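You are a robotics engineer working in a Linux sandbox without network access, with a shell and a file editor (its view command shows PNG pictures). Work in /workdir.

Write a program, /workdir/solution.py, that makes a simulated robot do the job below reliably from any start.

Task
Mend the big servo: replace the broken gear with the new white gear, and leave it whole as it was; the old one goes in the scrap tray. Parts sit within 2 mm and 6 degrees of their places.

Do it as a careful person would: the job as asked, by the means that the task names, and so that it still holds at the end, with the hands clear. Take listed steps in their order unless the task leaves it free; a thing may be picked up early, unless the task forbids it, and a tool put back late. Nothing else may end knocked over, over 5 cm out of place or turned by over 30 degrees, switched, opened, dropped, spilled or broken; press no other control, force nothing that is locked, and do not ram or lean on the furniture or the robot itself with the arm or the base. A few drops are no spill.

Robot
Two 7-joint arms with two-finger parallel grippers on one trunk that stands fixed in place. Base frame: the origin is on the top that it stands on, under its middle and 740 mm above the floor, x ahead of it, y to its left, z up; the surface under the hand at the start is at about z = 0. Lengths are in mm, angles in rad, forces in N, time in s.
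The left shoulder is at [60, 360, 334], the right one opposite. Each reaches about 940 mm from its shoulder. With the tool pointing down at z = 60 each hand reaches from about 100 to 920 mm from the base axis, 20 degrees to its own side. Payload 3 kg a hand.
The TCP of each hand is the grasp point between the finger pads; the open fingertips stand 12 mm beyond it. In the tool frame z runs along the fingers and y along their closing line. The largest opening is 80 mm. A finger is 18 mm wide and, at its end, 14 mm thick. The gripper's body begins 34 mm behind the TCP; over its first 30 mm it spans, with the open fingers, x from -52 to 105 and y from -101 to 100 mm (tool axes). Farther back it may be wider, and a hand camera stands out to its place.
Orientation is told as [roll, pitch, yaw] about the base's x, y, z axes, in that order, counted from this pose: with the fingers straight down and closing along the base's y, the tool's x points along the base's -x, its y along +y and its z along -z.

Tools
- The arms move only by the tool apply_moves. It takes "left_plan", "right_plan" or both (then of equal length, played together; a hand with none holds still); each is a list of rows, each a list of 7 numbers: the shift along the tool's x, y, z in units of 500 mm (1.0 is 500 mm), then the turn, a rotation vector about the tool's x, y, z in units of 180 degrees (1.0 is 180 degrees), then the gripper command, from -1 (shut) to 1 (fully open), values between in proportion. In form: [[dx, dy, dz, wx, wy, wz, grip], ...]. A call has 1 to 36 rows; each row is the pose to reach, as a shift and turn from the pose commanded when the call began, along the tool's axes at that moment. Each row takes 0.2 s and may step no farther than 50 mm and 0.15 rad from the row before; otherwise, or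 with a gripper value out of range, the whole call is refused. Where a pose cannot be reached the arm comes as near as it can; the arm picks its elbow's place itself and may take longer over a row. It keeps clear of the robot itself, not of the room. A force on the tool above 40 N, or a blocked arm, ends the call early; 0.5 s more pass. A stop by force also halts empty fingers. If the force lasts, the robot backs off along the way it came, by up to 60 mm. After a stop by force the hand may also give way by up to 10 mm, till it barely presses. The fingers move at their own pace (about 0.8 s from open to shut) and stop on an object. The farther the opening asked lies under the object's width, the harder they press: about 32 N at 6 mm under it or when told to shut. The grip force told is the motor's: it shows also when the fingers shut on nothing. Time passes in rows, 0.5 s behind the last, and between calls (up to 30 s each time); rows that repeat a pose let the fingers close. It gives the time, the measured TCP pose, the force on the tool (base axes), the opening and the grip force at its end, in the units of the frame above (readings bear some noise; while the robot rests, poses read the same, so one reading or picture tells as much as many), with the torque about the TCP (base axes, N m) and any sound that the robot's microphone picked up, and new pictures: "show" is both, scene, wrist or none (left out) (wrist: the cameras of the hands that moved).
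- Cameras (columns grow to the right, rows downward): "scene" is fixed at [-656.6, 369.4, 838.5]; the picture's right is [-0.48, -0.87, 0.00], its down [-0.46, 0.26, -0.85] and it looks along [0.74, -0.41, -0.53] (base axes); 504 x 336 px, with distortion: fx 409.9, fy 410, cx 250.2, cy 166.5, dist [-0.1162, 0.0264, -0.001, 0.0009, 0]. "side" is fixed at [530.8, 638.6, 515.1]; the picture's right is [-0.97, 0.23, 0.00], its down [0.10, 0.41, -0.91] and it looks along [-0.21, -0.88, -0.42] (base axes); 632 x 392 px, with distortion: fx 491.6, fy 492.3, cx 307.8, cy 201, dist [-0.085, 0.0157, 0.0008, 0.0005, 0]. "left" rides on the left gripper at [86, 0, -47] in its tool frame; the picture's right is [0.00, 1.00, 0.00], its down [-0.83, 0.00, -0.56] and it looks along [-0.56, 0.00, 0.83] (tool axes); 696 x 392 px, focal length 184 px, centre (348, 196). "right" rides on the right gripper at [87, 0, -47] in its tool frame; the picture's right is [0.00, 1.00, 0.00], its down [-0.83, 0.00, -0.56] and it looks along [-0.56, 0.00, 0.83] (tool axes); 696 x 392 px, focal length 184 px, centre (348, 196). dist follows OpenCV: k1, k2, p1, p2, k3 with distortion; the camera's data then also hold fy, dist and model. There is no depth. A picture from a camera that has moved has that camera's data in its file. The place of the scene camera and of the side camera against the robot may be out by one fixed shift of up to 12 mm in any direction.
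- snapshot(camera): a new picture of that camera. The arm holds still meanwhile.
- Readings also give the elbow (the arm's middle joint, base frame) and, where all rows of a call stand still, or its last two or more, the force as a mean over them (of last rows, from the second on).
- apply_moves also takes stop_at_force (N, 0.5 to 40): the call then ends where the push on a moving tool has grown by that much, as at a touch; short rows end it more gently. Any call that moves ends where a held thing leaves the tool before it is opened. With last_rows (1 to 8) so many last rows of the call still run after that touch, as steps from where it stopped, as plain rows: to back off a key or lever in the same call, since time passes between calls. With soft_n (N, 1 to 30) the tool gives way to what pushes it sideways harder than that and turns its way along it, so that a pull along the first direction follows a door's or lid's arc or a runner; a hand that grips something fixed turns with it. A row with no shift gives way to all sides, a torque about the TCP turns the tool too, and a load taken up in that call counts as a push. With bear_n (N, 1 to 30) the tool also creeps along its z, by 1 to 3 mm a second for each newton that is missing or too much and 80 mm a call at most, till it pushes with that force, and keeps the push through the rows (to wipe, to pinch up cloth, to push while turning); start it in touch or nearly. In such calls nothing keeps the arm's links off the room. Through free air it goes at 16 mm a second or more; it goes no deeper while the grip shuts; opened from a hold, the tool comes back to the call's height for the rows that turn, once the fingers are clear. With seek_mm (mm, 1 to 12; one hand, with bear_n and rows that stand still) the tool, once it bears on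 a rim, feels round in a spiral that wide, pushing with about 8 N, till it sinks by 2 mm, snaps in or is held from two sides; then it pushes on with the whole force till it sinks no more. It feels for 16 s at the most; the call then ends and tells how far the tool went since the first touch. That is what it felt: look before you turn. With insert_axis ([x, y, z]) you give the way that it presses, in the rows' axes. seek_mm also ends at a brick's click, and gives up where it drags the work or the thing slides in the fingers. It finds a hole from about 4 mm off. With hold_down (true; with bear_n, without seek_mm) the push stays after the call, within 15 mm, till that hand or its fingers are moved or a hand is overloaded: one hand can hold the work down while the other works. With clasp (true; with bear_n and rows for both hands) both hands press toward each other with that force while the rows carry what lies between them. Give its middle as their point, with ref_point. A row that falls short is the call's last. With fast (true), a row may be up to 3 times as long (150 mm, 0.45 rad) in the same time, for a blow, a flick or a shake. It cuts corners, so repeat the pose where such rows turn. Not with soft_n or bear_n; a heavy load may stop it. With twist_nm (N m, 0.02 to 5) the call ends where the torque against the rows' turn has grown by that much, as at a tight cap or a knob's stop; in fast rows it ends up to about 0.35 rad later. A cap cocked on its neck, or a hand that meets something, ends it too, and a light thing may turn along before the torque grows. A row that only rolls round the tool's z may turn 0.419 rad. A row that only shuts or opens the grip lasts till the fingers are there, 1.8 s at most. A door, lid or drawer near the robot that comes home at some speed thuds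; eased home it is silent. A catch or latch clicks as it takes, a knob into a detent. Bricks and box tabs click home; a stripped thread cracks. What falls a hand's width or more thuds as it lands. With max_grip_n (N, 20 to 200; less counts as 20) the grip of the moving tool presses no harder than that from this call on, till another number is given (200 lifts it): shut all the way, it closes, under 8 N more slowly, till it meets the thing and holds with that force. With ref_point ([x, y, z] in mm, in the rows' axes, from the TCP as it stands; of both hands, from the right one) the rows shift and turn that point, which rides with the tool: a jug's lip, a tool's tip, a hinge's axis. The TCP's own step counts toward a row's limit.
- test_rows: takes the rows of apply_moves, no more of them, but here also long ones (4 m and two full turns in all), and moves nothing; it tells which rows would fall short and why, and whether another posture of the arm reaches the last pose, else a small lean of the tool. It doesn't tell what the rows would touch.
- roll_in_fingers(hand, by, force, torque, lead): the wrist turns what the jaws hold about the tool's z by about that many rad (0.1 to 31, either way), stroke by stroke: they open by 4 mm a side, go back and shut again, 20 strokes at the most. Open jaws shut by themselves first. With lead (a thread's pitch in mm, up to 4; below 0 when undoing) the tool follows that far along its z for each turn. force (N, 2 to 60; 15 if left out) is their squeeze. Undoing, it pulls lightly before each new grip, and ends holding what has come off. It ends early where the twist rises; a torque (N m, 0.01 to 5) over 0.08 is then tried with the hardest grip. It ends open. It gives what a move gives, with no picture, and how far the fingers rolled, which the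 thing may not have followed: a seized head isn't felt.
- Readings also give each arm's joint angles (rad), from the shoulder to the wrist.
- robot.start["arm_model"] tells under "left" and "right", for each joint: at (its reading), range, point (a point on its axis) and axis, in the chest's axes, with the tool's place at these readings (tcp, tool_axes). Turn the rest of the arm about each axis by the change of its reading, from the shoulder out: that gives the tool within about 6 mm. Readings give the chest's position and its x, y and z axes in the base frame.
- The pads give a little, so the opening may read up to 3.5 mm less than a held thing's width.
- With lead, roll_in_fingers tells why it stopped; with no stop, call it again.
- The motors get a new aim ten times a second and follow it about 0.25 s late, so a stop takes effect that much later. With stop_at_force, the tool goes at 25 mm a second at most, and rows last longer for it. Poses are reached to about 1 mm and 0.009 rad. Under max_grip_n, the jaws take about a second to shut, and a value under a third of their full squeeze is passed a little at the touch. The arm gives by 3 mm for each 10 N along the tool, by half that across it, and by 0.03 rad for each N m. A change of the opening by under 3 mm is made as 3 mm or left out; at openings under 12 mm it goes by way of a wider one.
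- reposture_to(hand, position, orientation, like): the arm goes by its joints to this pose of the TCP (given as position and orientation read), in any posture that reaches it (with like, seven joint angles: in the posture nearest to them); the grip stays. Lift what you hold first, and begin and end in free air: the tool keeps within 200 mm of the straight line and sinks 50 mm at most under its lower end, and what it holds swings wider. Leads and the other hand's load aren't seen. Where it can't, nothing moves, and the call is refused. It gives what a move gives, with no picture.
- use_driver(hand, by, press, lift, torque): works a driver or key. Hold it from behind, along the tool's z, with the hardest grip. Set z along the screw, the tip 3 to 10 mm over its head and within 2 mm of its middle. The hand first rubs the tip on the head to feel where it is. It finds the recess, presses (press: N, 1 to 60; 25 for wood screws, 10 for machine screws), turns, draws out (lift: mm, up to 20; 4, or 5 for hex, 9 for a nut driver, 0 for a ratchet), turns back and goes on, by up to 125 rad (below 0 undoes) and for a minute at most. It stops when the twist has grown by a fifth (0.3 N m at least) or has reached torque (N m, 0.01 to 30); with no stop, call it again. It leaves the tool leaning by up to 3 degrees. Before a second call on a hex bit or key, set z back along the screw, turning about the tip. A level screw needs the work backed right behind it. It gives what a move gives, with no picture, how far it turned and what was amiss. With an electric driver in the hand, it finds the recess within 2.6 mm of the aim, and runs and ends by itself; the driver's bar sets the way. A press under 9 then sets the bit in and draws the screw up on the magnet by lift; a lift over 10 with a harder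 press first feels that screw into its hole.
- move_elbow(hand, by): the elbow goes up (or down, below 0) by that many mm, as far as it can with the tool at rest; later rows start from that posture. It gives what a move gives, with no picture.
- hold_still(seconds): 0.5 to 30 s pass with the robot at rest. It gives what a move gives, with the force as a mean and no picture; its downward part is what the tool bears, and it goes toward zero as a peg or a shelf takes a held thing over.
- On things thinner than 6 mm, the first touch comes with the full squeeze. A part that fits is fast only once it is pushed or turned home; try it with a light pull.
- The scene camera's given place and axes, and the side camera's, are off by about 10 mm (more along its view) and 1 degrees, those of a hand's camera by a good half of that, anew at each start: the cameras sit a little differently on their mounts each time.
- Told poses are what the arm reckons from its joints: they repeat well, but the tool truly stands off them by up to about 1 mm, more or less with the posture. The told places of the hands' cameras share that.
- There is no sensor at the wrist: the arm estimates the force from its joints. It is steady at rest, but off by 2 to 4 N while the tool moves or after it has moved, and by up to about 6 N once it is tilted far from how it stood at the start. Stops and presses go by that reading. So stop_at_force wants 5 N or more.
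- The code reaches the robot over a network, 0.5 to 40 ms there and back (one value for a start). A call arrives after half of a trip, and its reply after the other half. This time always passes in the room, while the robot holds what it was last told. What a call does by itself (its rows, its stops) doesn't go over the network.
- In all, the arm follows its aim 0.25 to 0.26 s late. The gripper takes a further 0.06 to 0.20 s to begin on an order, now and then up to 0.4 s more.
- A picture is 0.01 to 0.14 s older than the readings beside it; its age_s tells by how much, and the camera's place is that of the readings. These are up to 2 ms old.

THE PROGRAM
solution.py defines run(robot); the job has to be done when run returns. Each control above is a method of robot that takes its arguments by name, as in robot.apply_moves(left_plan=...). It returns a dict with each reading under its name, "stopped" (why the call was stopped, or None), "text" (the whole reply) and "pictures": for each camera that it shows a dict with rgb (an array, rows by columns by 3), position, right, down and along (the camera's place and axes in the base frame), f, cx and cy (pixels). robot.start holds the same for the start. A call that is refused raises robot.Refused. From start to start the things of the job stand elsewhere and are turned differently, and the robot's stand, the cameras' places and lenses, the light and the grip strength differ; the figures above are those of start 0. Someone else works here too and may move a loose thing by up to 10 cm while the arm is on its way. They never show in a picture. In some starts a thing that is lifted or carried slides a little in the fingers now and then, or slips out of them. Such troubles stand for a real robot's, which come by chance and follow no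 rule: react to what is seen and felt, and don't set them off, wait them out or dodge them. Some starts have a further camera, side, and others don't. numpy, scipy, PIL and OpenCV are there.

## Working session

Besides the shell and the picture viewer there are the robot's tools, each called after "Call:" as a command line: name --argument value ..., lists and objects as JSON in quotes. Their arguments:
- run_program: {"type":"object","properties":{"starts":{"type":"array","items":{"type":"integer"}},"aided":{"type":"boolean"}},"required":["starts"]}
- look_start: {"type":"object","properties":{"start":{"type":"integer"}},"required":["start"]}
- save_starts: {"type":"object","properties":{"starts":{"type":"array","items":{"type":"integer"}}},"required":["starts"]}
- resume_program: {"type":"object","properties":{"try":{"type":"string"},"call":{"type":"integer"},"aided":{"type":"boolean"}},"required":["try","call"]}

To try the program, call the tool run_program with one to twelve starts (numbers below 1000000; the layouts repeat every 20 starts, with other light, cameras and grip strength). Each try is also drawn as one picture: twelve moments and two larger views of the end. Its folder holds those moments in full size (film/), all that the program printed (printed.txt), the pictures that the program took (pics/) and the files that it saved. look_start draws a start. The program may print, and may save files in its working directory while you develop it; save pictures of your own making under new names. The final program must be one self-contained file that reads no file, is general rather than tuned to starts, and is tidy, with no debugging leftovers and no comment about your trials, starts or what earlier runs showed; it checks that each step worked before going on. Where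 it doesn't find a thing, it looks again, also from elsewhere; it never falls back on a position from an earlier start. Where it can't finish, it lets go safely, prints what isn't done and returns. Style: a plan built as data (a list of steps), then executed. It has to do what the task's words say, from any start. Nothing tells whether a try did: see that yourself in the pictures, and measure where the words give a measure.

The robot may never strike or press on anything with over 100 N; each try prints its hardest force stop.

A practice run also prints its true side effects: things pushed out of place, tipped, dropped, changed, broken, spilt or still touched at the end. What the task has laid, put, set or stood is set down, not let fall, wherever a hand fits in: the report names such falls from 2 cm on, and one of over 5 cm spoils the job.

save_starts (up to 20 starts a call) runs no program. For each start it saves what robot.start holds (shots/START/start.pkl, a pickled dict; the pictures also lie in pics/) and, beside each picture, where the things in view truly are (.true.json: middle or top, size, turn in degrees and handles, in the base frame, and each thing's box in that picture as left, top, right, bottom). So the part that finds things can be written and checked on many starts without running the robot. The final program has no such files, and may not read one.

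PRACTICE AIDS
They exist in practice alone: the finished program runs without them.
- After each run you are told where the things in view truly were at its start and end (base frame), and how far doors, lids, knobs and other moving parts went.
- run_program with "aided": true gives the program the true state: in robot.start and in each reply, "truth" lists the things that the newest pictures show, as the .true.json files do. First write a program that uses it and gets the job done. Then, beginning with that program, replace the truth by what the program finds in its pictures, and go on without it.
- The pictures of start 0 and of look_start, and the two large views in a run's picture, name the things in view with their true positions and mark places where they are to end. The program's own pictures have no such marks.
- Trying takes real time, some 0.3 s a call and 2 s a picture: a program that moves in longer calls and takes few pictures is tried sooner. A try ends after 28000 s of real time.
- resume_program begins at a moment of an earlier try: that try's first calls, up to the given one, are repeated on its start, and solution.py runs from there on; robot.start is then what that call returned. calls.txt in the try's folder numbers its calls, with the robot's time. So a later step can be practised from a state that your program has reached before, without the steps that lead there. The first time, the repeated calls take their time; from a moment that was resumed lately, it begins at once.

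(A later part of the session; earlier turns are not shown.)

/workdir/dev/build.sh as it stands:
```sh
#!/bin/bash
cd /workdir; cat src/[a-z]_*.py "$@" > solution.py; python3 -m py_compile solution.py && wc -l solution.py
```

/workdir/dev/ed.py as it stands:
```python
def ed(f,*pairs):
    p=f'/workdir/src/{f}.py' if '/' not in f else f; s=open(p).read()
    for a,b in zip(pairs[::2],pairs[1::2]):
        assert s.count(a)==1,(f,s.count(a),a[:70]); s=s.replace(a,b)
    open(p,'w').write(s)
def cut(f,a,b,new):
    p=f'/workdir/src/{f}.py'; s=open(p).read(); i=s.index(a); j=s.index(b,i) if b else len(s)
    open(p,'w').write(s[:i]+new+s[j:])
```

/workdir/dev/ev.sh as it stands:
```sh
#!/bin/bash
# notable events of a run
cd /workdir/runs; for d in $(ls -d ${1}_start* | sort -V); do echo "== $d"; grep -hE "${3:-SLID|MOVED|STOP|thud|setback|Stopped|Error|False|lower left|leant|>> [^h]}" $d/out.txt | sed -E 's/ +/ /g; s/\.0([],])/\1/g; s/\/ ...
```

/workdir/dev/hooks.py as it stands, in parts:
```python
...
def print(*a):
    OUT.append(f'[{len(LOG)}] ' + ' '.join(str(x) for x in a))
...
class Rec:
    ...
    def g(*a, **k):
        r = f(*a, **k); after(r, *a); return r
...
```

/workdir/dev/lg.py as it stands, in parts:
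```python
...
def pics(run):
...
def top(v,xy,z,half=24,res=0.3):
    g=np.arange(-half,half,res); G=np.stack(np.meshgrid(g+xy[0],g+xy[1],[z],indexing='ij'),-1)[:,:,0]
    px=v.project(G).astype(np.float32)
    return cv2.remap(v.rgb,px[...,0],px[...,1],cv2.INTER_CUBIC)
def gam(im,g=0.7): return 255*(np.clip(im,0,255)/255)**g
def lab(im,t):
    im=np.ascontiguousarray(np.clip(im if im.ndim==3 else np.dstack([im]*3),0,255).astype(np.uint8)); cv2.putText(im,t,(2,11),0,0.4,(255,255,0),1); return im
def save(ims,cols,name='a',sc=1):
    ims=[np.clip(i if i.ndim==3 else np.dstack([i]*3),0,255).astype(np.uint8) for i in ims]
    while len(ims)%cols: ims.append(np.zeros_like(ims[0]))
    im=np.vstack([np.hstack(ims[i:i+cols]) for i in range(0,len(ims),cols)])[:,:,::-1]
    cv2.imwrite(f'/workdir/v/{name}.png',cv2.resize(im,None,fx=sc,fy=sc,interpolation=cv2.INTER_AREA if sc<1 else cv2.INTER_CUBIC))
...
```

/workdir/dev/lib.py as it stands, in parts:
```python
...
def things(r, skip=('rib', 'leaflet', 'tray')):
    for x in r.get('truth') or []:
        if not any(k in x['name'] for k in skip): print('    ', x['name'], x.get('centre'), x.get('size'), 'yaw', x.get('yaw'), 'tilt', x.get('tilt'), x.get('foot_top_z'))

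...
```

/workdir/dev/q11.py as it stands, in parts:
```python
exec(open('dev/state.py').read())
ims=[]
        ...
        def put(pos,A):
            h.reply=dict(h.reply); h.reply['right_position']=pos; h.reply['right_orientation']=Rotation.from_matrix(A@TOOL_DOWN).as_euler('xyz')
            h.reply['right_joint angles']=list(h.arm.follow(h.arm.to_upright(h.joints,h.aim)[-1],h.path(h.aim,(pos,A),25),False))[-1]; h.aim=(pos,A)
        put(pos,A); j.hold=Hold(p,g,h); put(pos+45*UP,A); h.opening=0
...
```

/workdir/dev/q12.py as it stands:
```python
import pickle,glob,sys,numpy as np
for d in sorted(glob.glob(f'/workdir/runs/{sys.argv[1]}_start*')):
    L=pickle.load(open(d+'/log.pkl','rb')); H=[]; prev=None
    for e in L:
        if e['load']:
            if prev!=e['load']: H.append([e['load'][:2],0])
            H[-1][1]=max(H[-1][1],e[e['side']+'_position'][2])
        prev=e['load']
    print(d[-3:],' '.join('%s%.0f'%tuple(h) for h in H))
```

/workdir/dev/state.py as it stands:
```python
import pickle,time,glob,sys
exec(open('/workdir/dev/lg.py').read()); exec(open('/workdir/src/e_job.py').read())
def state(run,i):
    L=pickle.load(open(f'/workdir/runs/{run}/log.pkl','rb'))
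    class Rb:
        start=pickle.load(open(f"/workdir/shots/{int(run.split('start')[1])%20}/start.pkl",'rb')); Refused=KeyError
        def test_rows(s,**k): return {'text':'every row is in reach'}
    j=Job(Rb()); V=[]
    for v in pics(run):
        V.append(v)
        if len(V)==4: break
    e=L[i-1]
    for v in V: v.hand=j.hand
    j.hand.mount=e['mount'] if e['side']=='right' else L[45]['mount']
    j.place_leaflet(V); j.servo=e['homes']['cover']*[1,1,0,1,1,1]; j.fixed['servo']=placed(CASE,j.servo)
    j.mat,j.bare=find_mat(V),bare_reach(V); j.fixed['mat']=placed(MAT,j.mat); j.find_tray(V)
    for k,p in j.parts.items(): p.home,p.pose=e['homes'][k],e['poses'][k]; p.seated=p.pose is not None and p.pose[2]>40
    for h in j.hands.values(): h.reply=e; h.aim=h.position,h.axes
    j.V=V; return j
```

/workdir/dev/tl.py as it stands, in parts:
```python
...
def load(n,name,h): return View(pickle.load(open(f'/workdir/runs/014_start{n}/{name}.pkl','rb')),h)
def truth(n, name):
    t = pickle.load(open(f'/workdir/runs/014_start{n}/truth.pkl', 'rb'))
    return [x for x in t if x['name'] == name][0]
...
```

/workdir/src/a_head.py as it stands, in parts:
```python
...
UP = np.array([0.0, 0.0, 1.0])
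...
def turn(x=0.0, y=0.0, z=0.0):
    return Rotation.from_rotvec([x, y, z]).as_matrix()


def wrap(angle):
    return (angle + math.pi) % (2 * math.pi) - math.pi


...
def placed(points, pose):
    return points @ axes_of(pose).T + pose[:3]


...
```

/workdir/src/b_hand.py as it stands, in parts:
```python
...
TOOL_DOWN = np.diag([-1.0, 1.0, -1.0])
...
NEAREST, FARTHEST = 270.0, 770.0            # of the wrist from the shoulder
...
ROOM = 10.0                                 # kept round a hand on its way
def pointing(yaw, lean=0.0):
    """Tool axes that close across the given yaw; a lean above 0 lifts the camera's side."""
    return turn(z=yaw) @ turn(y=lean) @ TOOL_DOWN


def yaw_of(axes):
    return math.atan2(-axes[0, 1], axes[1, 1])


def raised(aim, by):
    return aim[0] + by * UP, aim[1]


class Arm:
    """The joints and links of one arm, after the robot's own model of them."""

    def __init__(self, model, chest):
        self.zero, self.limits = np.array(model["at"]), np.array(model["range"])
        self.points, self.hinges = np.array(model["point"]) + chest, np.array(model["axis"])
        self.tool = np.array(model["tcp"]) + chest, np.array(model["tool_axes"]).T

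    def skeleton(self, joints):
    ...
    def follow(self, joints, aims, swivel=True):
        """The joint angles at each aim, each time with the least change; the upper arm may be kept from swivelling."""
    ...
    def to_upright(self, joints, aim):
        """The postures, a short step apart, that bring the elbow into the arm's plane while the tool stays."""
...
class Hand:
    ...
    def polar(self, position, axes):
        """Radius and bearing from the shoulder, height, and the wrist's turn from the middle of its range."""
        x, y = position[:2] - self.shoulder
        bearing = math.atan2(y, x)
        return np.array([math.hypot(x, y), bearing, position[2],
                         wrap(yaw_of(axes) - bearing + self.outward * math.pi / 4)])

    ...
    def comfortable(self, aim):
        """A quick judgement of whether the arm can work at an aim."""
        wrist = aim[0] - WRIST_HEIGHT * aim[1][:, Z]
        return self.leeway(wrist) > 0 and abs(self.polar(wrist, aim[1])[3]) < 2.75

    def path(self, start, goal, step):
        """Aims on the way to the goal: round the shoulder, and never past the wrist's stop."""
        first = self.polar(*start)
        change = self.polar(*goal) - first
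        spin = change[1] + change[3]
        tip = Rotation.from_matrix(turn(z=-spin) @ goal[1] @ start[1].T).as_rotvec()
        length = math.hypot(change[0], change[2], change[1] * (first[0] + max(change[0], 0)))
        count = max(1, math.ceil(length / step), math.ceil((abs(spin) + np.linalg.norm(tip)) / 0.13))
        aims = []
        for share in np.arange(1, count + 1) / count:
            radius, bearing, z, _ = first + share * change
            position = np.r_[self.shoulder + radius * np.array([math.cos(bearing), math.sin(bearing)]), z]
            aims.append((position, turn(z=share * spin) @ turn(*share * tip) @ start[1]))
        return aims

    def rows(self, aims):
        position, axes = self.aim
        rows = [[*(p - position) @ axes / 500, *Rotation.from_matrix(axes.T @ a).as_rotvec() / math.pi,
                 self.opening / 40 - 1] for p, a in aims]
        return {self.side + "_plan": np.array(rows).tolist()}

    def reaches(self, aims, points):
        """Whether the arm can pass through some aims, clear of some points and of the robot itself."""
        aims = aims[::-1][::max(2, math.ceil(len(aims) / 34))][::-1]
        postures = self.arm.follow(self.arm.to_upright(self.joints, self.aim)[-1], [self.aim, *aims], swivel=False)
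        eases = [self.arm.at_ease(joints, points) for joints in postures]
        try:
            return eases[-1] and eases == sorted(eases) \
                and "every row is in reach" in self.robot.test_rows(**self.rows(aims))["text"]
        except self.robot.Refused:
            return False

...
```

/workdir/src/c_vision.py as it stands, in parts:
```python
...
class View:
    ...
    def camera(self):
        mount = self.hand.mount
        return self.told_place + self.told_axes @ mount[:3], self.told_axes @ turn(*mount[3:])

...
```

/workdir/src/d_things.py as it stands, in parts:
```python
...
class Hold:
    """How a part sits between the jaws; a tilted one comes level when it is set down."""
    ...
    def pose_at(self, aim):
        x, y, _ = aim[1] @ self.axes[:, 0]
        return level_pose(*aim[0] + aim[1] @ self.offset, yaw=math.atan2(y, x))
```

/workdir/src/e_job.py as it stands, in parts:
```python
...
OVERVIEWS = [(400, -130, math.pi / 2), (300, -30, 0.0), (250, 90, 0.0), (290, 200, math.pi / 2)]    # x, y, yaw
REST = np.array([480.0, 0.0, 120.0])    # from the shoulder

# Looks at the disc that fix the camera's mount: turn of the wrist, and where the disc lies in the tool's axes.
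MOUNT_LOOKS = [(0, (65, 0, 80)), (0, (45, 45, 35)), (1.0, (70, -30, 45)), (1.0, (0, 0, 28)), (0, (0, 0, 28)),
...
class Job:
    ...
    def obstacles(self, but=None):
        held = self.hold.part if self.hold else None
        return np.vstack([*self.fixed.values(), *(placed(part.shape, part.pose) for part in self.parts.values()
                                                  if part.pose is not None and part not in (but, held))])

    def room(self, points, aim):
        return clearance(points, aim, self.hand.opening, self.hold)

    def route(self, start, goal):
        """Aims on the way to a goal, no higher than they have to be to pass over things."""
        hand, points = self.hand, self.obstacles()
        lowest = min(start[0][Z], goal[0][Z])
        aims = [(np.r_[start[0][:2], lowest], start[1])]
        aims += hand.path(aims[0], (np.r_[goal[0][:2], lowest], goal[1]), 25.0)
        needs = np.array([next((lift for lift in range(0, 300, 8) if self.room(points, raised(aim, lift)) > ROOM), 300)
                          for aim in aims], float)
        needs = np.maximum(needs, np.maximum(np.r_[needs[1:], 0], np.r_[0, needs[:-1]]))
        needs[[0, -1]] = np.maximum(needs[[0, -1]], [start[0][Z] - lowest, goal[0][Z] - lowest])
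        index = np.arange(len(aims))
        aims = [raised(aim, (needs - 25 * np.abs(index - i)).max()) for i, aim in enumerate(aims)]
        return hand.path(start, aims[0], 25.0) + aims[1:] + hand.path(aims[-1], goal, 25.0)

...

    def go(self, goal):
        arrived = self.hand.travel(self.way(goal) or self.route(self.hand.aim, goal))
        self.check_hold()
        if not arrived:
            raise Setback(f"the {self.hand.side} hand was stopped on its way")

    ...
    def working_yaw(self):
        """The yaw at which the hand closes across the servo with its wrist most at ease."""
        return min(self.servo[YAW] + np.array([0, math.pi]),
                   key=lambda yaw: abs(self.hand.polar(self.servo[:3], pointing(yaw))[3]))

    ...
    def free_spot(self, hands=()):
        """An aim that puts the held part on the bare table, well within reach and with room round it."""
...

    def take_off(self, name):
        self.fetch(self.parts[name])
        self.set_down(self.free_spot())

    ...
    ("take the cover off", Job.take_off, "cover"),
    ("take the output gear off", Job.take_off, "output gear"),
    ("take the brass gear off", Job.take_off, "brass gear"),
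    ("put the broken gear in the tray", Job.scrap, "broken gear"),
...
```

```bash
cd /workdir; python3 - <<'E'
exec(open('dev/ed.py').read())
cut('b_hand','    def rows(self, aims):','    def reaches(','''    def rows(self, aims):
        position, axes = self.aim
        rows, last = [], np.zeros(3)
        for place, facing in aims:
            spin = Rotation.from_matrix(axes.T @ facing).as_rotvec()
            if np.linalg.norm(spin - last) > math.pi:    # past half a turn
                spin *= 1 - 2 * math.pi / np.linalg.norm(spin)
            rows.append(np.r_[(place - position) @ axes / 500, spin / math.pi, self.opening / 40 - 1].tolist())
            last = spin
        return {self.side + "_plan": rows}

''')
ed('b_hand','''    def path(self, start, goal, step):''','''    def drawn_in(self, aim):
        """The aim at the same bearing that is as near the shoulder as the arm likes."""
        outward = aim[0][:2] - self.shoulder
        return np.r_[self.shoulder + outward * (NEAREST + 40) / np.linalg.norm(outward), aim[0][Z]], aim[1]

    def path(self, start, goal, step):''')
cut('e_job','    def route(self, start, goal):','    def go(self, goal):','''    def route(self, *stops):
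        """Aims from the hand by way of some stops to the last one, no higher than they have to be to clear things."""
        hand, points = self.hand, self.obstacles()
        start, goal = hand.aim, stops[-1]
        lowest = min(start[0][Z], goal[0][Z])
        stops = [(np.r_[position[:2], lowest], axes) for position, axes in (start, *stops)]
        aims = stops[:1] + [aim for leg in itertools.pairwise(stops) for aim in hand.path(*leg, 25.0)]
        needs = np.array([next((lift for lift in range(0, 300, 8) if self.room(points, raised(aim, lift)) > ROOM), 300)
                          for aim in aims], float)
        needs = np.maximum(needs, np.maximum(np.r_[needs[1:], 0], np.r_[0, needs[:-1]]))
        needs[[0, -1]] = np.maximum(needs[[0, -1]], [start[0][Z] - lowest, goal[0][Z] - lowest])
        index = np.arange(len(aims))
        aims = [raised(aim, (needs - 25 * np.abs(index - i)).max()) for i, aim in enumerate(aims)]
        return hand.path(start, aims[0], 25.0) + aims[1:] + hand.path(aims[-1], goal, 25.0)

    def routes(self, goal):
        """The direct route, after one nearer the shoulder if that keeps a load lower; then one that turns the hand
        over the servo, where it has room."""
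        direct = self.route(goal)
        if self.hold and top_of(direct) > LOW_CARRY:
            nearer = self.route(*(self.hand.drawn_in(direct[len(direct) * i // 10]) for i in (3, 7)), goal)
            if top_of(nearer) < top_of(direct) - 20:
                yield nearer
        yield direct
        if self.servo is not None:
            yield self.route(*((self.servo[:3] + [30, 30, 0], aim[1]) for aim in (self.hand.aim, goal)), goal)

    def way(self, *goals):
        """A route that the arm can follow to the first goal and on through the others, or None."""
        hand = self.hand
        if not all(hand.comfortable(goal) for goal in goals):
            return None
        onward = [aim for leg in itertools.pairwise(goals) for aim in hand.path(*leg, 25.0)]
        leaflet = self.fixed.get("leaflet", ())
        return next((aims for aims in self.routes(goals[0]) if hand.reaches(aims + onward, leaflet)), None)

''')
ed('e_job','self.way(goal) or self.route(self.hand.aim, goal))','self.way(goal) or self.route(goal))',
'''REST = np.array([480.0, 0.0, 120.0])    # from the shoulder
''','''REST = np.array([480.0, 0.0, 120.0])    # from the shoulder
LOW_CARRY = 135.0                       # a height of the tool that lifts any part over the servo
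''')
ed('b_hand','''class Arm:''','''def top_of(aims):
    return max(position[Z] for position, _ in aims)


class Arm:''')
E
cat > dev/q13.py <<'E'
exec(open('dev/state.py').read())
for run in sys.argv[1:]:
    L=pickle.load(open(f'runs/{run}/log.pkl','rb')); i=[k for k,e in enumerate(L) if 'take_off' in e['stack']][0]+1
    j=state(run,i); h=j.hand; out=[]
    for k,n in enumerate(['disc','cover','output gear','brass gear']):
        p=j.parts[n]; g=p.grip; pos=placed(np.array([g.along,0,g.height]),p.pose); A=pointing(j.working_yaw())
        def put(pos,A):
            h.reply=dict(h.reply); h.reply['right_position']=pos; h.reply['right_orientation']=Rotation.from_matrix(A@TOOL_DOWN).as_euler('xyz')
            h.reply['right_joint angles']=list(h.arm.follow(h.arm.to_upright(h.joints,h.aim)[-1],h.path(h.aim,(pos,A),25),False))[-1]; h.aim=(pos,A)
        put(pos,A); j.hold=Hold(p,g,h); up=pos+(p.entry+10-p.seat)*UP; put(up,A); h.opening=0
        aim=j.free_spot(); d=top_of(j.route(raised(aim,25))); w=top_of(j.way(raised(aim,25)))
        put(raised(aim,25)[0],aim[1]); d2=top_of(j.route((up,A))); w2=top_of(j.way((up,A)))
        out.append('(%.0f %.0f) %.0f>%.0f %.0f>%.0f'%(*aim[0][:2],d,w,d2,w2))
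        p.pose=j.hold.pose_at(aim); p.seated=False; j.hold=None
    print(run[-3:],' | '.join(out))
E
time python3 dev/q13.py 025_start114 025_start104 025_start101 025_start103 025_start119 019_start12 019_start13 021_start9 021_start7 024_start16 024_start18
```

```text
114 (440 -280) 247>111 247>111 | (120 140) 121>121 121>121 | (340 -40) 106>106 106>106 | (380 -240) 170>98 170>98
104 (420 -220) 215>111 215>111 | (480 -280) 249>121 249>121 | (140 120) 106>106 106>106 | (420 -280) 218>98 218>98
101 (420 -300) 207>111 207>111 | (140 120) 121>121 121>121 | (360 100) 106>106 106>106 | (360 -60) 98>98 98>98
103 (360 -80) 111>111 111>111 | (440 -260) 121>121 121>121 | (380 -160) 106>106 106>106 | (500 -260) 170>98 170>98
119 (140 140) 111>111 111>111 | (380 -260) 121>121 121>121 | (180 -40) 106>106 106>106 | (340 -40) 98>98 98>98
t12 (440 -240) 183>111 183>111 | (520 -300) 249>121 249>121 | (380 -180) 106>106 106>106 | (140 140) 98>98 98>98
t13 (420 -220) 239>111 239>111 | (480 -280) 249>121 249>121 | (300 -80) 106>106 106>106 | (360 -160) 138>98 138>98
rt9 (300 -100) 111>111 111>111 | (380 -340) 249>249 249>249 | (360 260) 122>122 122>122 | (280 320) 98>98 98>98
rt7 (140 140) 111>111 111>111 | (400 -320) 121>121 121>121 | (180 -40) 106>106 106>106 | (360 -180) 98>98 98>98
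t16 (140 140) 111>111 111>111 | (420 -320) 249>201 249>193 | (180 -60) 106>106 106>106 | (360 -280) 234>202 234>202
t18 (260 -80) 111>111 111>111 | (400 -320) 249>249 249>249 | (320 100) 106>106 106>106 | (360 240) 98>98 98>98
real	0m33.370s
user	0m32.995s
sys	0m0.390s
```

```bash
cd /workdir; python3 - <<'E'
exec(open('dev/ed.py').read())
cut('b_hand','    def drawn_in(self, aim):','    def path(','''    def drawn_in(self, aim):
        """The aim at the same bearing that takes least room: near the shoulder, with the narrow side outward."""
        bearing = self.polar(*aim)[1]
        inner = self.shoulder + (NEAREST + 40) * np.array([math.cos(bearing), math.sin(bearing)])
        return np.r_[inner, aim[0][Z]], turn(z=wrap(2 * (bearing - yaw_of(aim[1]))) / 2) @ aim[1]

''')
E
time python3 dev/q13.py 025_start114 025_start104 019_start12 021_start9 024_start16 024_start18 021_start17
```

```text
114 (440 -280) 247>111 247>111 | (120 140) 121>121 121>121 | (340 -40) 106>106 106>106 | (380 -240) 170>98 170>98
104 (420 -220) 215>111 215>111 | (480 -280) 249>121 249>121 | (140 120) 106>106 106>106 | (420 -280) 218>98 218>98
t12 (440 -240) 183>111 183>111 | (520 -300) 249>121 249>121 | (380 -180) 106>106 106>106 | (140 140) 98>98 98>98
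rt9 (300 -100) 111>111 111>111 | (380 -340) 249>161 249>161 | (360 260) 122>122 122>122 | (280 320) 98>98 98>98
t16 (140 140) 111>111 111>111 | (420 -320) 249>121 249>121 | (180 -60) 106>106 106>106 | (360 -260) 242>98 242>98
t18 (260 -80) 111>111 111>111 | (400 -320) 249>121 249>121 | (320 100) 106>106 106>106 | (360 240) 98>98 98>98
t17 (380 240) 111>111 111>111 | (280 -120) 121>121 121>121 | (300 20) 106>106 106>106 | (340 80) 98>98 98>98
real	0m22.000s
user	0m21.852s
sys	0m0.271s
```

```bash
cd /workdir; dev/build.sh dev/hooks.py
```

```text
1326 solution.py
```

Call:
run_program --starts '[107,109,112,113,115,116,117,118,124,134,129,136]' --aided true

```text
start 107: the program ran to its end; ended at 603 s after 613 calls; force stops 0; side effects: none; picture: runs/026_start107/film.png
truly, at the start (base frame, mm): white gear middle [232.0, 224.0, 15.0], turned -97.0 degrees; gear cover middle [253.0, 50.0, 63.0], turned -90.0 degrees; servo disc middle [253.0, 33.0, 84.0], turned -90.0 degrees; scrap tray top [289.0, -88.0, 4.0], turned 107.0 degrees; servo leaflet middle [527.0, -9.0, 133.0], turned -87.0 degrees; number three rib middle [454.0, 476.0, 18.0], turned 180.0 degrees; number six rib middle [487.0, 483.0, 18.0], turned -180.0 degrees; number one rib middle [388.0, 471.0, 18.0], turned 180.0 degrees; number eight rib middle [421.0, 487.0, 18.0], turned -180.0 degrees; number five rib middle [355.0, 480.0, 18.0], turned -180.0 degrees; number nine rib middle [322.0, 489.0, 18.0], turned -180.0 degrees; number two rib middle [289.0, 474.0, 18.0], turned -180.0 degrees; number seven rib middle [256.0, 485.0, 18.0], turned -180.0 degrees
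truly, at the end (base frame, mm): white gear middle [253.0, 33.0, 58.0], turned -97.0 degrees; gear cover middle [253.0, 50.0, 63.0], turned -90.0 degrees; servo disc middle [253.0, 33.0, 84.0], turned -90.0 degrees; broken gear middle [282.0, -90.0, 9.0], turned 2.0 degrees; scrap tray top [289.0, -88.0, 4.0], turned 107.0 degrees
calls 495 cpu 10 setbacks 0 | [495] The servo is mended.

start 109: the program ran to its end; ended at 610 s after 590 calls; force stops 0; side effects: none; picture: runs/026_start109/film.png
truly, at the start (base frame, mm): white gear middle [255.0, 143.0, 15.0], turned -65.0 degrees; gear cover middle [203.0, 0.0, 63.0], turned -90.0 degrees; servo disc middle [203.0, -17.0, 84.0], turned -90.0 degrees; scrap tray top [148.0, -212.0, 4.0], turned -78.0 degrees; servo leaflet middle [460.0, -32.0, 133.0], turned -96.0 degrees
truly, at the end (base frame, mm): white gear middle [203.0, -17.0, 58.0], turned -136.0 degrees; gear cover middle [203.0, 0.0, 63.0], turned -90.0 degrees; servo disc middle [203.0, -17.0, 84.0], turned -90.0 degrees; broken gear middle [148.0, -212.0, 9.0], turned -136.0 degrees; scrap tray top [148.0, -212.0, 4.0], turned -78.0 degrees
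calls 478 cpu 10 setbacks 0 | [478] The servo is mended.

start 112: the program ran to its end; ended at 643 s after 644 calls; force stops 0; side effects: none; picture: runs/026_start112/film.png
truly, at the start (base frame, mm): white gear middle [304.0, 239.0, 15.0], turned -84.0 degrees; gear cover middle [253.0, 50.0, 63.0], turned -90.0 degrees; servo disc middle [253.0, 33.0, 84.0], turned -90.0 degrees; scrap tray top [337.0, -43.0, 4.0], turned -151.0 degrees; servo leaflet middle [537.0, 100.0, 133.0], turned -95.0 degrees; number six rib middle [487.0, 483.0, 18.0], turned -180.0 degrees; number three rib middle [454.0, 476.0, 18.0], turned 180.0 degrees; number eight rib middle [421.0, 487.0, 18.0], turned -180.0 degrees; number one rib middle [388.0, 471.0, 18.0], turned 180.0 degrees; number five rib middle [355.0, 480.0, 18.0], turned -180.0 degrees; number nine rib middle [322.0, 489.0, 18.0], turned -180.0 degrees; number two rib middle [289.0, 474.0, 18.0], turned -180.0 degrees; number seven rib middle [256.0, 485.0, 18.0], turned -180.0 degrees; scrap tray middle [337.0, -43.0, 10.0], turned -151.0 degrees; number four rib middle [223.0, 478.0, 18.0], turned -180.0 degrees
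truly, at the end (base frame, mm): white gear middle [253.0, 33.0, 58.0], turned -162.0 degrees; gear cover middle [253.0, 50.0, 63.0], turned -90.0 degrees; servo disc middle [253.0, 33.0, 84.0], turned -89.0 degrees; broken gear middle [337.0, -44.0, 9.0], turned -45.0 degrees; scrap tray top [337.0, -43.0, 4.0], turned -151.0 degrees
calls 525 cpu 10 setbacks 1 | [525] The servo is mended.

start 113: the program ran to its end; ended at 748 s after 765 calls; force stops 0; side effects: none; picture: runs/026_start113/film.png
truly, at the start (base frame, mm): white gear middle [233.0, 222.0, 15.0], turned -77.0 degrees; gear cover middle [253.0, 50.0, 63.0], turned -90.0 degrees; servo disc middle [253.0, 33.0, 84.0], turned -90.0 degrees; scrap tray top [188.0, -119.0, 4.0], turned -80.0 degrees; servo leaflet middle [534.0, 105.0, 133.0], turned -105.0 degrees; number six rib middle [487.0, 483.0, 18.0], turned -180.0 degrees; number three rib middle [454.0, 476.0, 18.0], turned 180.0 degrees
truly, at the end (base frame, mm): white gear middle [253.0, 33.0, 58.0], turned -73.0 degrees; gear cover middle [253.0, 50.0, 63.0], turned -90.0 degrees; servo disc middle [253.0, 33.0, 84.0], turned -90.0 degrees; broken gear middle [180.0, -121.0, 9.0], turned -168.0 degrees; scrap tray top [188.0, -119.0, 4.0], turned -80.0 degrees; servo leaflet middle [534.0, 105.0, 133.0], turned -105.0 degrees
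calls 624 cpu 11 setbacks 2 | [624] The servo is mended.

start 115: the program ran to its end; ended at 570 s after 573 calls; force stops 0; side effects: none; picture: runs/026_start115/film.png
truly, at the start (base frame, mm): white gear middle [243.0, 225.0, 15.0], turned -57.0 degrees; gear cover middle [253.0, 50.0, 63.0], turned -90.0 degrees; servo disc middle [253.0, 33.0, 84.0], turned -90.0 degrees; scrap tray top [241.0, -187.0, 4.0], turned -91.0 degrees; servo leaflet middle [517.0, -39.0, 133.0], turned -101.0 degrees; number three rib middle [454.0, 476.0, 18.0], turned 180.0 degrees; number six rib middle [487.0, 483.0, 18.0], turned -180.0 degrees; number one rib middle [388.0, 471.0, 18.0], turned 180.0 degrees; number eight rib middle [421.0, 487.0, 18.0], turned -180.0 degrees
truly, at the end (base frame, mm): white gear middle [253.0, 33.0, 58.0], turned -79.0 degrees; gear cover middle [253.0, 50.0, 63.0], turned -90.0 degrees; servo disc middle [253.0, 33.0, 84.0], turned -90.0 degrees; broken gear middle [242.0, -187.0, 9.0], turned -1.0 degrees; scrap tray top [241.0, -187.0, 4.0], turned -91.0 degrees
calls 463 cpu 10 setbacks 0 | [463] The servo is mended.

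start 116: the program ran to its end; ended at 184 s after 180 calls; force stops 0; side effects: servo gear is still touched; picture: runs/026_start116/film.png
truly, at the start (base frame, mm): white gear middle [273.0, 236.0, 16.0], turned -88.0 degrees; gear cover middle [253.0, 50.0, 63.0], turned -90.0 degrees; servo disc middle [253.0, 33.0, 84.0], turned -90.0 degrees; scrap tray top [275.0, -108.0, 4.0], turned 162.0 degrees; servo leaflet middle [477.0, 5.0, 133.0], turned -98.0 degrees; number six rib middle [487.0, 483.0, 18.0], turned -180.0 degrees; number three rib middle [454.0, 476.0, 18.0], turned 180.0 degrees; number eight rib middle [421.0, 487.0, 18.0], turned -180.0 degrees; number one rib middle [388.0, 471.0, 18.0], turned 180.0 degrees; number five rib middle [355.0, 480.0, 18.0], turned -180.0 degrees
truly, at the end (base frame, mm): black gear middle [253.0, 52.0, 53.0], turned -90.0 degrees; white gear middle [273.0, 236.0, 16.0], turned -88.0 degrees; brass gear middle [542.0, -360.0, 443.0], turned 180.0 degrees; output gear middle [182.0, -40.0, 12.0], turned -118.0 degrees; ball bearing middle [182.0, -40.0, 8.0], turned -119.0 degrees; gear cover middle [402.0, -320.0, 15.0], turned -90.0 degrees; servo disc middle [142.0, 140.0, 5.0], turned -61.0 degrees; broken gear middle [253.0, 33.0, 58.0], turned -90.0 degrees; scrap tray top [275.0, -108.0, 4.0], turned 162.0 degrees
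calls 141 cpu 5 setbacks 0 | [138] Stopped: there is no free spot for the brass gear. Not done: take the brass gear off; put the broken gear in the tray; put the white gear on; put the brass gear back; put the output gear back; put the cover back; put the disc back; see that the broken gear is still in the tray; clear the hands

start 117: the program ran to its end; ended at 558 s after 550 calls; force stops 0; side effects: none; picture: runs/026_start117/film.png
truly, at the start (base frame, mm): white gear middle [280.0, 169.0, 11.0], turned -78.0 degrees; gear cover middle [203.0, 0.0, 63.0], turned -90.0 degrees; servo disc middle [203.0, -17.0, 84.0], turned -90.0 degrees; scrap tray top [192.0, -244.0, 4.0], turned -52.0 degrees; servo leaflet middle [471.0, -92.0, 133.0], turned -99.0 degrees
truly, at the end (base frame, mm): white gear middle [203.0, -17.0, 58.0], turned -71.0 degrees; gear cover middle [203.0, 0.0, 63.0], turned -90.0 degrees; servo disc middle [203.0, -17.0, 84.0], turned -90.0 degrees; broken gear middle [186.0, -249.0, 9.0], turned -139.0 degrees; scrap tray top [192.0, -244.0, 4.0], turned -52.0 degrees
calls 447 cpu 8 setbacks 0 | [447] The servo is mended.

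start 118: the program ran to its end; ended at 644 s after 684 calls; force stops 0; side effects: none; picture: runs/026_start118/film.png
truly, at the start (base frame, mm): white gear middle [204.0, 194.0, 11.0], turned -99.0 degrees; gear cover middle [203.0, 50.0, 63.0], turned -90.0 degrees; servo disc middle [203.0, 33.0, 84.0], turned -90.0 degrees; scrap tray top [108.0, -119.0, 4.0], turned -59.0 degrees; servo leaflet middle [488.0, -1.0, 133.0], turned -103.0 degrees; number six rib middle [437.0, 483.0, 18.0], turned -180.0 degrees; number three rib middle [404.0, 476.0, 18.0], turned 180.0 degrees; number one rib middle [338.0, 471.0, 18.0], turned 180.0 degrees; number five rib middle [305.0, 480.0, 18.0], turned -180.0 degrees
truly, at the end (base frame, mm): white gear middle [203.0, 33.0, 58.0], turned -39.0 degrees; brass gear middle [203.0, 52.0, 63.0], turned -91.0 degrees; output gear middle [203.0, 33.0, 74.0], turned -90.0 degrees; ball bearing middle [203.0, 33.0, 70.0], turned -91.0 degrees; gear cover middle [478.0, -328.0, 15.0], turned -87.0 degrees; servo disc middle [280.0, -61.0, 5.0], turned -61.0 degrees; broken gear middle [108.0, -117.0, 9.0], turned 166.0 degrees; scrap tray top [108.0, -119.0, 4.0], turned -59.0 degrees
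calls 449 cpu 28 setbacks 0 | [447]    elbow [212.0, -174.0, 555.0] off [-0.02 -0.    0.02 -0.   -0.01 -0.    0.01] [-0.2  0.2 -0.2] dt 1.0 dev 1.7

start 124: the program ran to its end; ended at 579 s after 566 calls; force stops 0; side effects: none; picture: runs/026_start124/film.png
truly, at the start (base frame, mm): white gear middle [265.0, 225.0, 11.0], turned -60.0 degrees; gear cover middle [253.0, 50.0, 63.0], turned -90.0 degrees; servo disc middle [253.0, 33.0, 84.0], turned -90.0 degrees; scrap tray top [314.0, -121.0, 4.0], turned -91.0 degrees; servo leaflet middle [544.0, 106.0, 133.0], turned -105.0 degrees; number six rib middle [487.0, 483.0, 18.0], turned -180.0 degrees; number three rib middle [454.0, 476.0, 18.0], turned -180.0 degrees; number eight rib middle [421.0, 487.0, 18.0], turned -180.0 degrees; number one rib middle [388.0, 472.0, 18.0], turned -180.0 degrees; number five rib middle [355.0, 481.0, 18.0], turned -180.0 degrees; scrap tray middle [314.0, -121.0, 10.0], turned -91.0 degrees; number nine rib middle [322.0, 490.0, 18.0], turned -180.0 degrees
truly, at the end (base frame, mm): white gear middle [253.0, 33.0, 58.0], turned 0.0 degrees; gear cover middle [253.0, 50.0, 63.0], turned -90.0 degrees; servo disc middle [253.0, 33.0, 84.0], turned -90.0 degrees; broken gear middle [322.0, -122.0, 9.0], turned -180.0 degrees; scrap tray top [314.0, -121.0, 4.0], turned -91.0 degrees; servo leaflet middle [544.0, 106.0, 133.0], turned -105.0 degrees
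calls 456 cpu 9 setbacks 0 | [456] The servo is mended.

start 134: the program ran to its end; ended at 621 s after 615 calls; force stops 0; side effects: none; picture: runs/026_start134/film.png
truly, at the start (base frame, mm): white gear middle [267.0, 232.0, 11.0], turned -102.0 degrees; gear cover middle [253.0, 50.0, 63.0], turned -90.0 degrees; servo disc middle [253.0, 33.0, 84.0], turned -90.0 degrees; scrap tray top [256.0, -114.0, 4.0], turned -64.0 degrees; servo leaflet middle [509.0, 36.0, 133.0], turned -96.0 degrees; number six rib middle [487.0, 483.0, 18.0], turned -180.0 degrees; number three rib middle [454.0, 476.0, 18.0], turned 180.0 degrees; number eight rib middle [421.0, 487.0, 18.0], turned -180.0 degrees; number one rib middle [388.0, 471.0, 18.0], turned 180.0 degrees; number five rib middle [355.0, 480.0, 18.0], turned -180.0 degrees; number nine rib middle [322.0, 489.0, 18.0], turned -180.0 degrees; number two rib middle [289.0, 474.0, 18.0], turned -180.0 degrees
truly, at the end (base frame, mm): white gear middle [253.0, 33.0, 58.0], turned -43.0 degrees; gear cover middle [253.0, 50.0, 63.0], turned -90.0 degrees; servo disc middle [253.0, 33.0, 84.0], turned -88.0 degrees; broken gear middle [256.0, -114.0, 9.0], turned -155.0 degrees; scrap tray top [256.0, -114.0, 4.0], turned -64.0 degrees
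calls 492 cpu 10 setbacks 2 | [492] The servo is mended.

start 129: the program ran to its end; ended at 625 s after 593 calls; force stops 0; side effects: none; picture: runs/026_start129/film.png
truly, at the start (base frame, mm): white gear middle [255.0, 143.0, 15.0], turned -65.0 degrees; gear cover middle [203.0, 0.0, 63.0], turned -90.0 degrees; servo disc middle [203.0, -17.0, 84.0], turned -90.0 degrees; scrap tray top [148.0, -212.0, 4.0], turned -78.0 degrees; servo leaflet middle [460.0, -32.0, 133.0], turned -96.0 degrees
truly, at the end (base frame, mm): white gear middle [203.0, -17.0, 58.0], turned -149.0 degrees; gear cover middle [203.0, 0.0, 63.0], turned -90.0 degrees; servo disc middle [203.0, -17.0, 84.0], turned -90.0 degrees; broken gear middle [149.0, -212.0, 9.0], turned -138.0 degrees; scrap tray top [148.0, -212.0, 4.0], turned -78.0 degrees
calls 481 cpu 10 setbacks 0 | [481] The servo is mended.

start 136: the program ran to its end; ended at 276 s after 277 calls; force stops 0; side effects: servo gear is still touched; picture: runs/026_start136/film.png
truly, at the start (base frame, mm): white gear middle [273.0, 236.0, 16.0], turned -88.0 degrees; gear cover middle [253.0, 50.0, 63.0], turned -90.0 degrees; servo disc middle [253.0, 33.0, 84.0], turned -90.0 degrees; scrap tray top [275.0, -108.0, 4.0], turned 162.0 degrees; servo leaflet middle [477.0, 6.0, 133.0], turned -98.0 degrees; number three rib middle [454.0, 476.0, 18.0], turned -180.0 degrees; number six rib middle [487.0, 483.0, 18.0], turned -180.0 degrees; number one rib middle [388.0, 472.0, 18.0], turned -180.0 degrees; number eight rib middle [421.0, 487.0, 18.0], turned -180.0 degrees; number five rib middle [355.0, 481.0, 18.0], turned -180.0 degrees
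truly, at the end (base frame, mm): black gear middle [253.0, 52.0, 53.0], turned -90.0 degrees; white gear middle [539.0, -360.0, 448.0], turned -101.0 degrees; brass gear middle [360.0, -260.0, 5.0], turned -128.0 degrees; output gear middle [180.0, -41.0, 12.0], turned -118.0 degrees; ball bearing middle [180.0, -41.0, 8.0], turned -118.0 degrees; gear cover middle [421.0, -320.0, 15.0], turned -90.0 degrees; servo disc middle [140.0, 140.0, 5.0], turned -62.0 degrees; broken gear middle [274.0, -109.0, 9.0], turned -153.0 degrees; scrap tray top [275.0, -108.0, 4.0], turned 162.0 degrees
calls 218 cpu 7 setbacks 0 | [217]    elbow [81.3, -359.1, 660.1] off [ 0.03 -0.   -0.03  0.   -0.01 -0.    0.01] [0.1 0.1 0.4] dt 1.0 dev 0.6
```

```bash
cd /workdir; dev/ev.sh 026 14; python3 dev/q12.py 026; grep -c "test " runs/026*/out.txt
```

```text
== 026_start107
[208] SLID white gear [ 2. -0.6 5.2 8. ] -> [2.4 0.3 5. 5.7] tilt 17 tcp [480.3, -319.6, 13] w 24.6 put_on/fetch/set_down/lower
[209] lower left 0.3 [ 479.7 -320.2 12.9] [0.2 0.3 1.4]
[381] SLID gear cover [ 0.4 0. 11.4 0. ] -> [ 1. 0.3 13. 0. ] tilt 0 tcp [253.3, 50.1, 105] w 31.2 put_on/feel_on/lower
[398] lower left 2.3 [252.9 50.5 76.4] [-1.6 1.4 2.3]
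[426] lower left 2.1 [252.9 51.2 76.3] [-0.3 -1.1 2.7]
== 026_start109
== 026_start112
[225] lower left 1.2 [ 500.1 -199.8 14. ] [-0.8 -0.4 -0.1]
[336] SLID output gear [-0.2 0.6 14.1 0. ] -> [ 0.4 -0.5 16.2 0.3] tilt 1 tcp [252.5, 33.4, 100.2] w 8.1 put_on/feel_on/settle
[348] lower left 2.6 [252.7 33.5 90. ] [ 0.6 -0.2 1.3]
[467] sits disc False true (253 33 79 | 0 -109)
[467] setback: the disc does not sit in its place
== 026_start113
[144] STOP stopped in row 5 (right hand): the held thing left the tool [358.8, -160.2, 42.2] take_off/set_down
[144] setback: the brass gear slipped from the fingers
[270] lower left 2.3 [140. 139.9 15.1] [ 0.5 -0.7 0.8]
[440] SLID gear cover [ 0.7 -0.5 11.2 0.3] -> [-1. -0.5 11.5 0.3] tilt 1 tcp [252.5, 49, 92.5] w 31.4 put_on/feel_on/lower
[451] lower left 1.8 [252.7 49.7 76.1] [ 0.6 -1.3 0.8]
[471] lower left 18.8 [251.8 51.3 93.1] [1.1 0.6 2.9]
[499] lower left 1.7 [252.5 49.2 75.9] [-0.4 0.1 0.8]
[561] sits disc False true (253 33 79 | 0 -96)
[561] setback: the disc does not sit in its place
== 026_start115
[218] lower left 2.1 [340. 100.4 14.9] [-0.2 0.4 1. ]
== 026_start116
[138] Stopped: there is no free spot for the brass gear. Not done: take the brass gear off; put the broken gear in the tray; put the white gear on; put the brass gear bac
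== 026_start117
[310] lower left 6.7 [202.9 -17.2 94.2] [-0.3 -3.1 2.3]
[322] lower left 8.6 [203.9 -16.4 95.6] [0.1 0. 0.1]
== 026_start118
[213] SLID white gear [-0.2 -1.3 10.5 0. ] -> [ 1.6 -0.2 11.2 0. ] tilt 0 tcp [202.9, 33.6, 92.2] w 10.6 put_on/feel_on/settle
[295] SLID output gear [ 0. 1. 13. 0.] -> [ 0.2 -0.8 13.7 0. ] tilt 0 tcp [203.2, 33.2, 100.7] w 8.2 put_on/feel_on/settle
[319] MOVED gear cover [419, -321, 15] -> [426, -321, 15] tilt 0 tcp [467.2, -389.4, 77.1] put_on/fetch/locate/inspect/look_down
[320] MOVED gear cover [426, -321, 15] -> [433, -322, 15] tilt 0 tcp [467.2, -389.4, 77.1] put_on/fetch/locate/inspect/look_down/look
[321] MOVED gear cover [433, -322, 15] -> [478, -328, 15] tilt 0 tcp [488.4, -352.2, 77.1] put_on/fetch/locate/inspect/look_down
[322] inspect cover False guess (419.5 -336.7 0.3 | 0 0 90.2) true (479 -345 0 | 0 -87)
[356] inspect cover False guess (239.0 -21.6 0.0 | 0 0 90.2) true (479 -345 0 | 0 -87)
[370] inspect cover False guess (265.6 97.9 32.0 | 0 0 90.2) true (479 -345 0 | 0 -87)
[376] inspect cover False guess (297.7 208.8 0.0 | 0 0 90.2) true (479 -345 0 | 0 -87)
[423] inspect cover False guess (281.9 269.9 8.0 | 0 0 90.2) true (479 -345 0 | 0 -87)
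[441] Stopped: the cover is nowhere to be seen. Not done: put the cover back; put the disc back; see that the broken gear is still in the tray; clear the hands
== 026_start124
[38] MOVED white gear [265, 225, 11] -> [258, 195, 11] tilt 0 tcp [214.2, 273.3, 66.1] find_new/locate/inspect/look_down
[39] inspect white gear False guess (264.5 224.0 8.0 | 0 0 90.1) true (258 195 6 | 0 -60)
== 026_start129
[78] SLID gear cover [-0.3 1. 8.3 0. ] -> [-2.3 0.5 8.3 0. ] tilt 0 tcp [380.5, -360.3, 47.3] w 31.6 take_off/set_down
[213] SLID white gear [ 0.6 -0. 5.6 7.3] -> [2.5 1.2 5.5 7. ] tilt 21 tcp [310.6, -37.7, 109.5] w 24.1 put_on/fetch/set_down
[221] SLID white gear [2.5 1.2 5.5 7. ] -> [2.6 0.6 5.1 5. ] tilt 15 tcp [300.6, -159.7, 13.1] w 24.1 put_on/fetch/set_down/lower
[223] lower left -0.2 [ 300.1 -160.4 12.2] [-0.2 -1.1 3.5]
[386] SLID gear cover [-2.2 0.2 10.7 0. ] -> [-0.3 1. 10.9 0. ] tilt 0 tcp [370, -328, 114.9] w 31.6 put_on/raise_elbow
[416] lower left 1.5 [203.9 -0.6 74.9] [-1.3 1.3 3.4]
[454] SLID servo disc [ 1.4 -0.3 10.4 0.3] -> [ 0.2 1.6 10.5 0. ] tilt 0 tcp [203.6, -17.8, 105.5] w 33.0 put_on/feel_on/settle
== 026_start134
[58] STOP stopped in row 4 (right hand): the held thing left the tool [374.7, -290.3, 39.6] take_off/set_down
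[58] SLID servo disc [ 0.5 0.1 10.1 0. ] -> [18.4 11.7 34.6 0. ] tilt 0 tcp [374.7, -290.3, 39.6] w 7.5 take_off/set_down
[58] setback: the disc slipped from the fingers
[65] inspect disc False guess (374.3 -290.5 0.0 | 0 0 29.0) true (353 -289 0 | 0 -154)
[169] setback: the brass gear slipped from the fingers
== 026_start136
[211] Stopped: there is no free spot for the white gear. Not done: put the white gear on; put the brass gear back; put the output gear back; put the cover back; put the d
[214] SLID white gear [1.9 0.4 4.5 8.3] -> [0.9 0.1 6.2 9. ] tilt 27 tcp [551.9, -304.1, 379.2] w 24.1 _run_module_as_main/_run_code/run/run/rest
107 di110 co129 ou106 br98 br98 wh62 wh103 br102 ou110 co126 di116
109 di111 co119 ou105 br97 br97 wh246 wh154 br103 ou110 co126 di114
112 di110 co120 ou105 br98 br97 wh45 wh102 br102 ou110 co124 di115 di118
113 di110 co120 ou105 br98 br42 br98 wh47 wh104 br103 ou112 co125 di115 di117
115 di110 co119 ou105 br97 br97 wh46 wh103 br102 ou111 co125 di114
116 di110 co120 ou104 br454
117 di110 co120 ou106 br98 br97 wh103 br102 ou110 co126 di116
118 di110 co120 ou105 br97 br97 wh102 br103 ou111
124 di110 co120 ou105 br98 br98 wh103 br103 ou110 co125 di116
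129 di110 co152 ou105 br97 br98 wh110 wh105 br102 ou110 co125 di115
134 di111 di40 co120 ou105 br98 br43 br97 wh102 br102 ou110 co125 di115
136 di110 co120 ou105 br97 br97 wh454
runs/026_start107/out.txt:10
runs/026_start109/out.txt:2
runs/026_start112/out.txt:2
runs/026_start113/out.txt:12
runs/026_start115/out.txt:0
runs/026_start116/out.txt:0
runs/026_start117/out.txt:0
runs/026_start118/out.txt:64
runs/026_start124/out.txt:4
runs/026_start129/out.txt:2
runs/026_start134/out.txt:0
runs/026_start136/out.txt:2
```

```bash
cd /workdir; python3 - <<'E'
exec(open('dev/lg.py').read())
ims=[]
for run in ('026_start124','025_start105','025_start119'):
  got={}
  for v in pics(run):
    for n,t in v.truth.items():
        if 'gear' in n and n!='gear cover' and ('inspect' in v.stack or 'sits' in v.stack) and np.linalg.norm(v.camera()[0][:2]-t['centre'][:2])<35 and t['tilt']<3:
            k=(n,t['centre'][2]>40)
            if k in got or (k[1] and 'sits' not in v.stack): continue
            got[k]=1
            z=t['foot_top_z'][0]+4
            if len(got)<=6: ims.append(lab(gam(top(v,t['centre'][:2],z,20,0.2)),'%s %d'%(n,t['yaw'])))
  while len(ims)%6: ims.append(np.zeros_like(ims[0]))
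save(ims,6)
E
```

```text
(no output)
```

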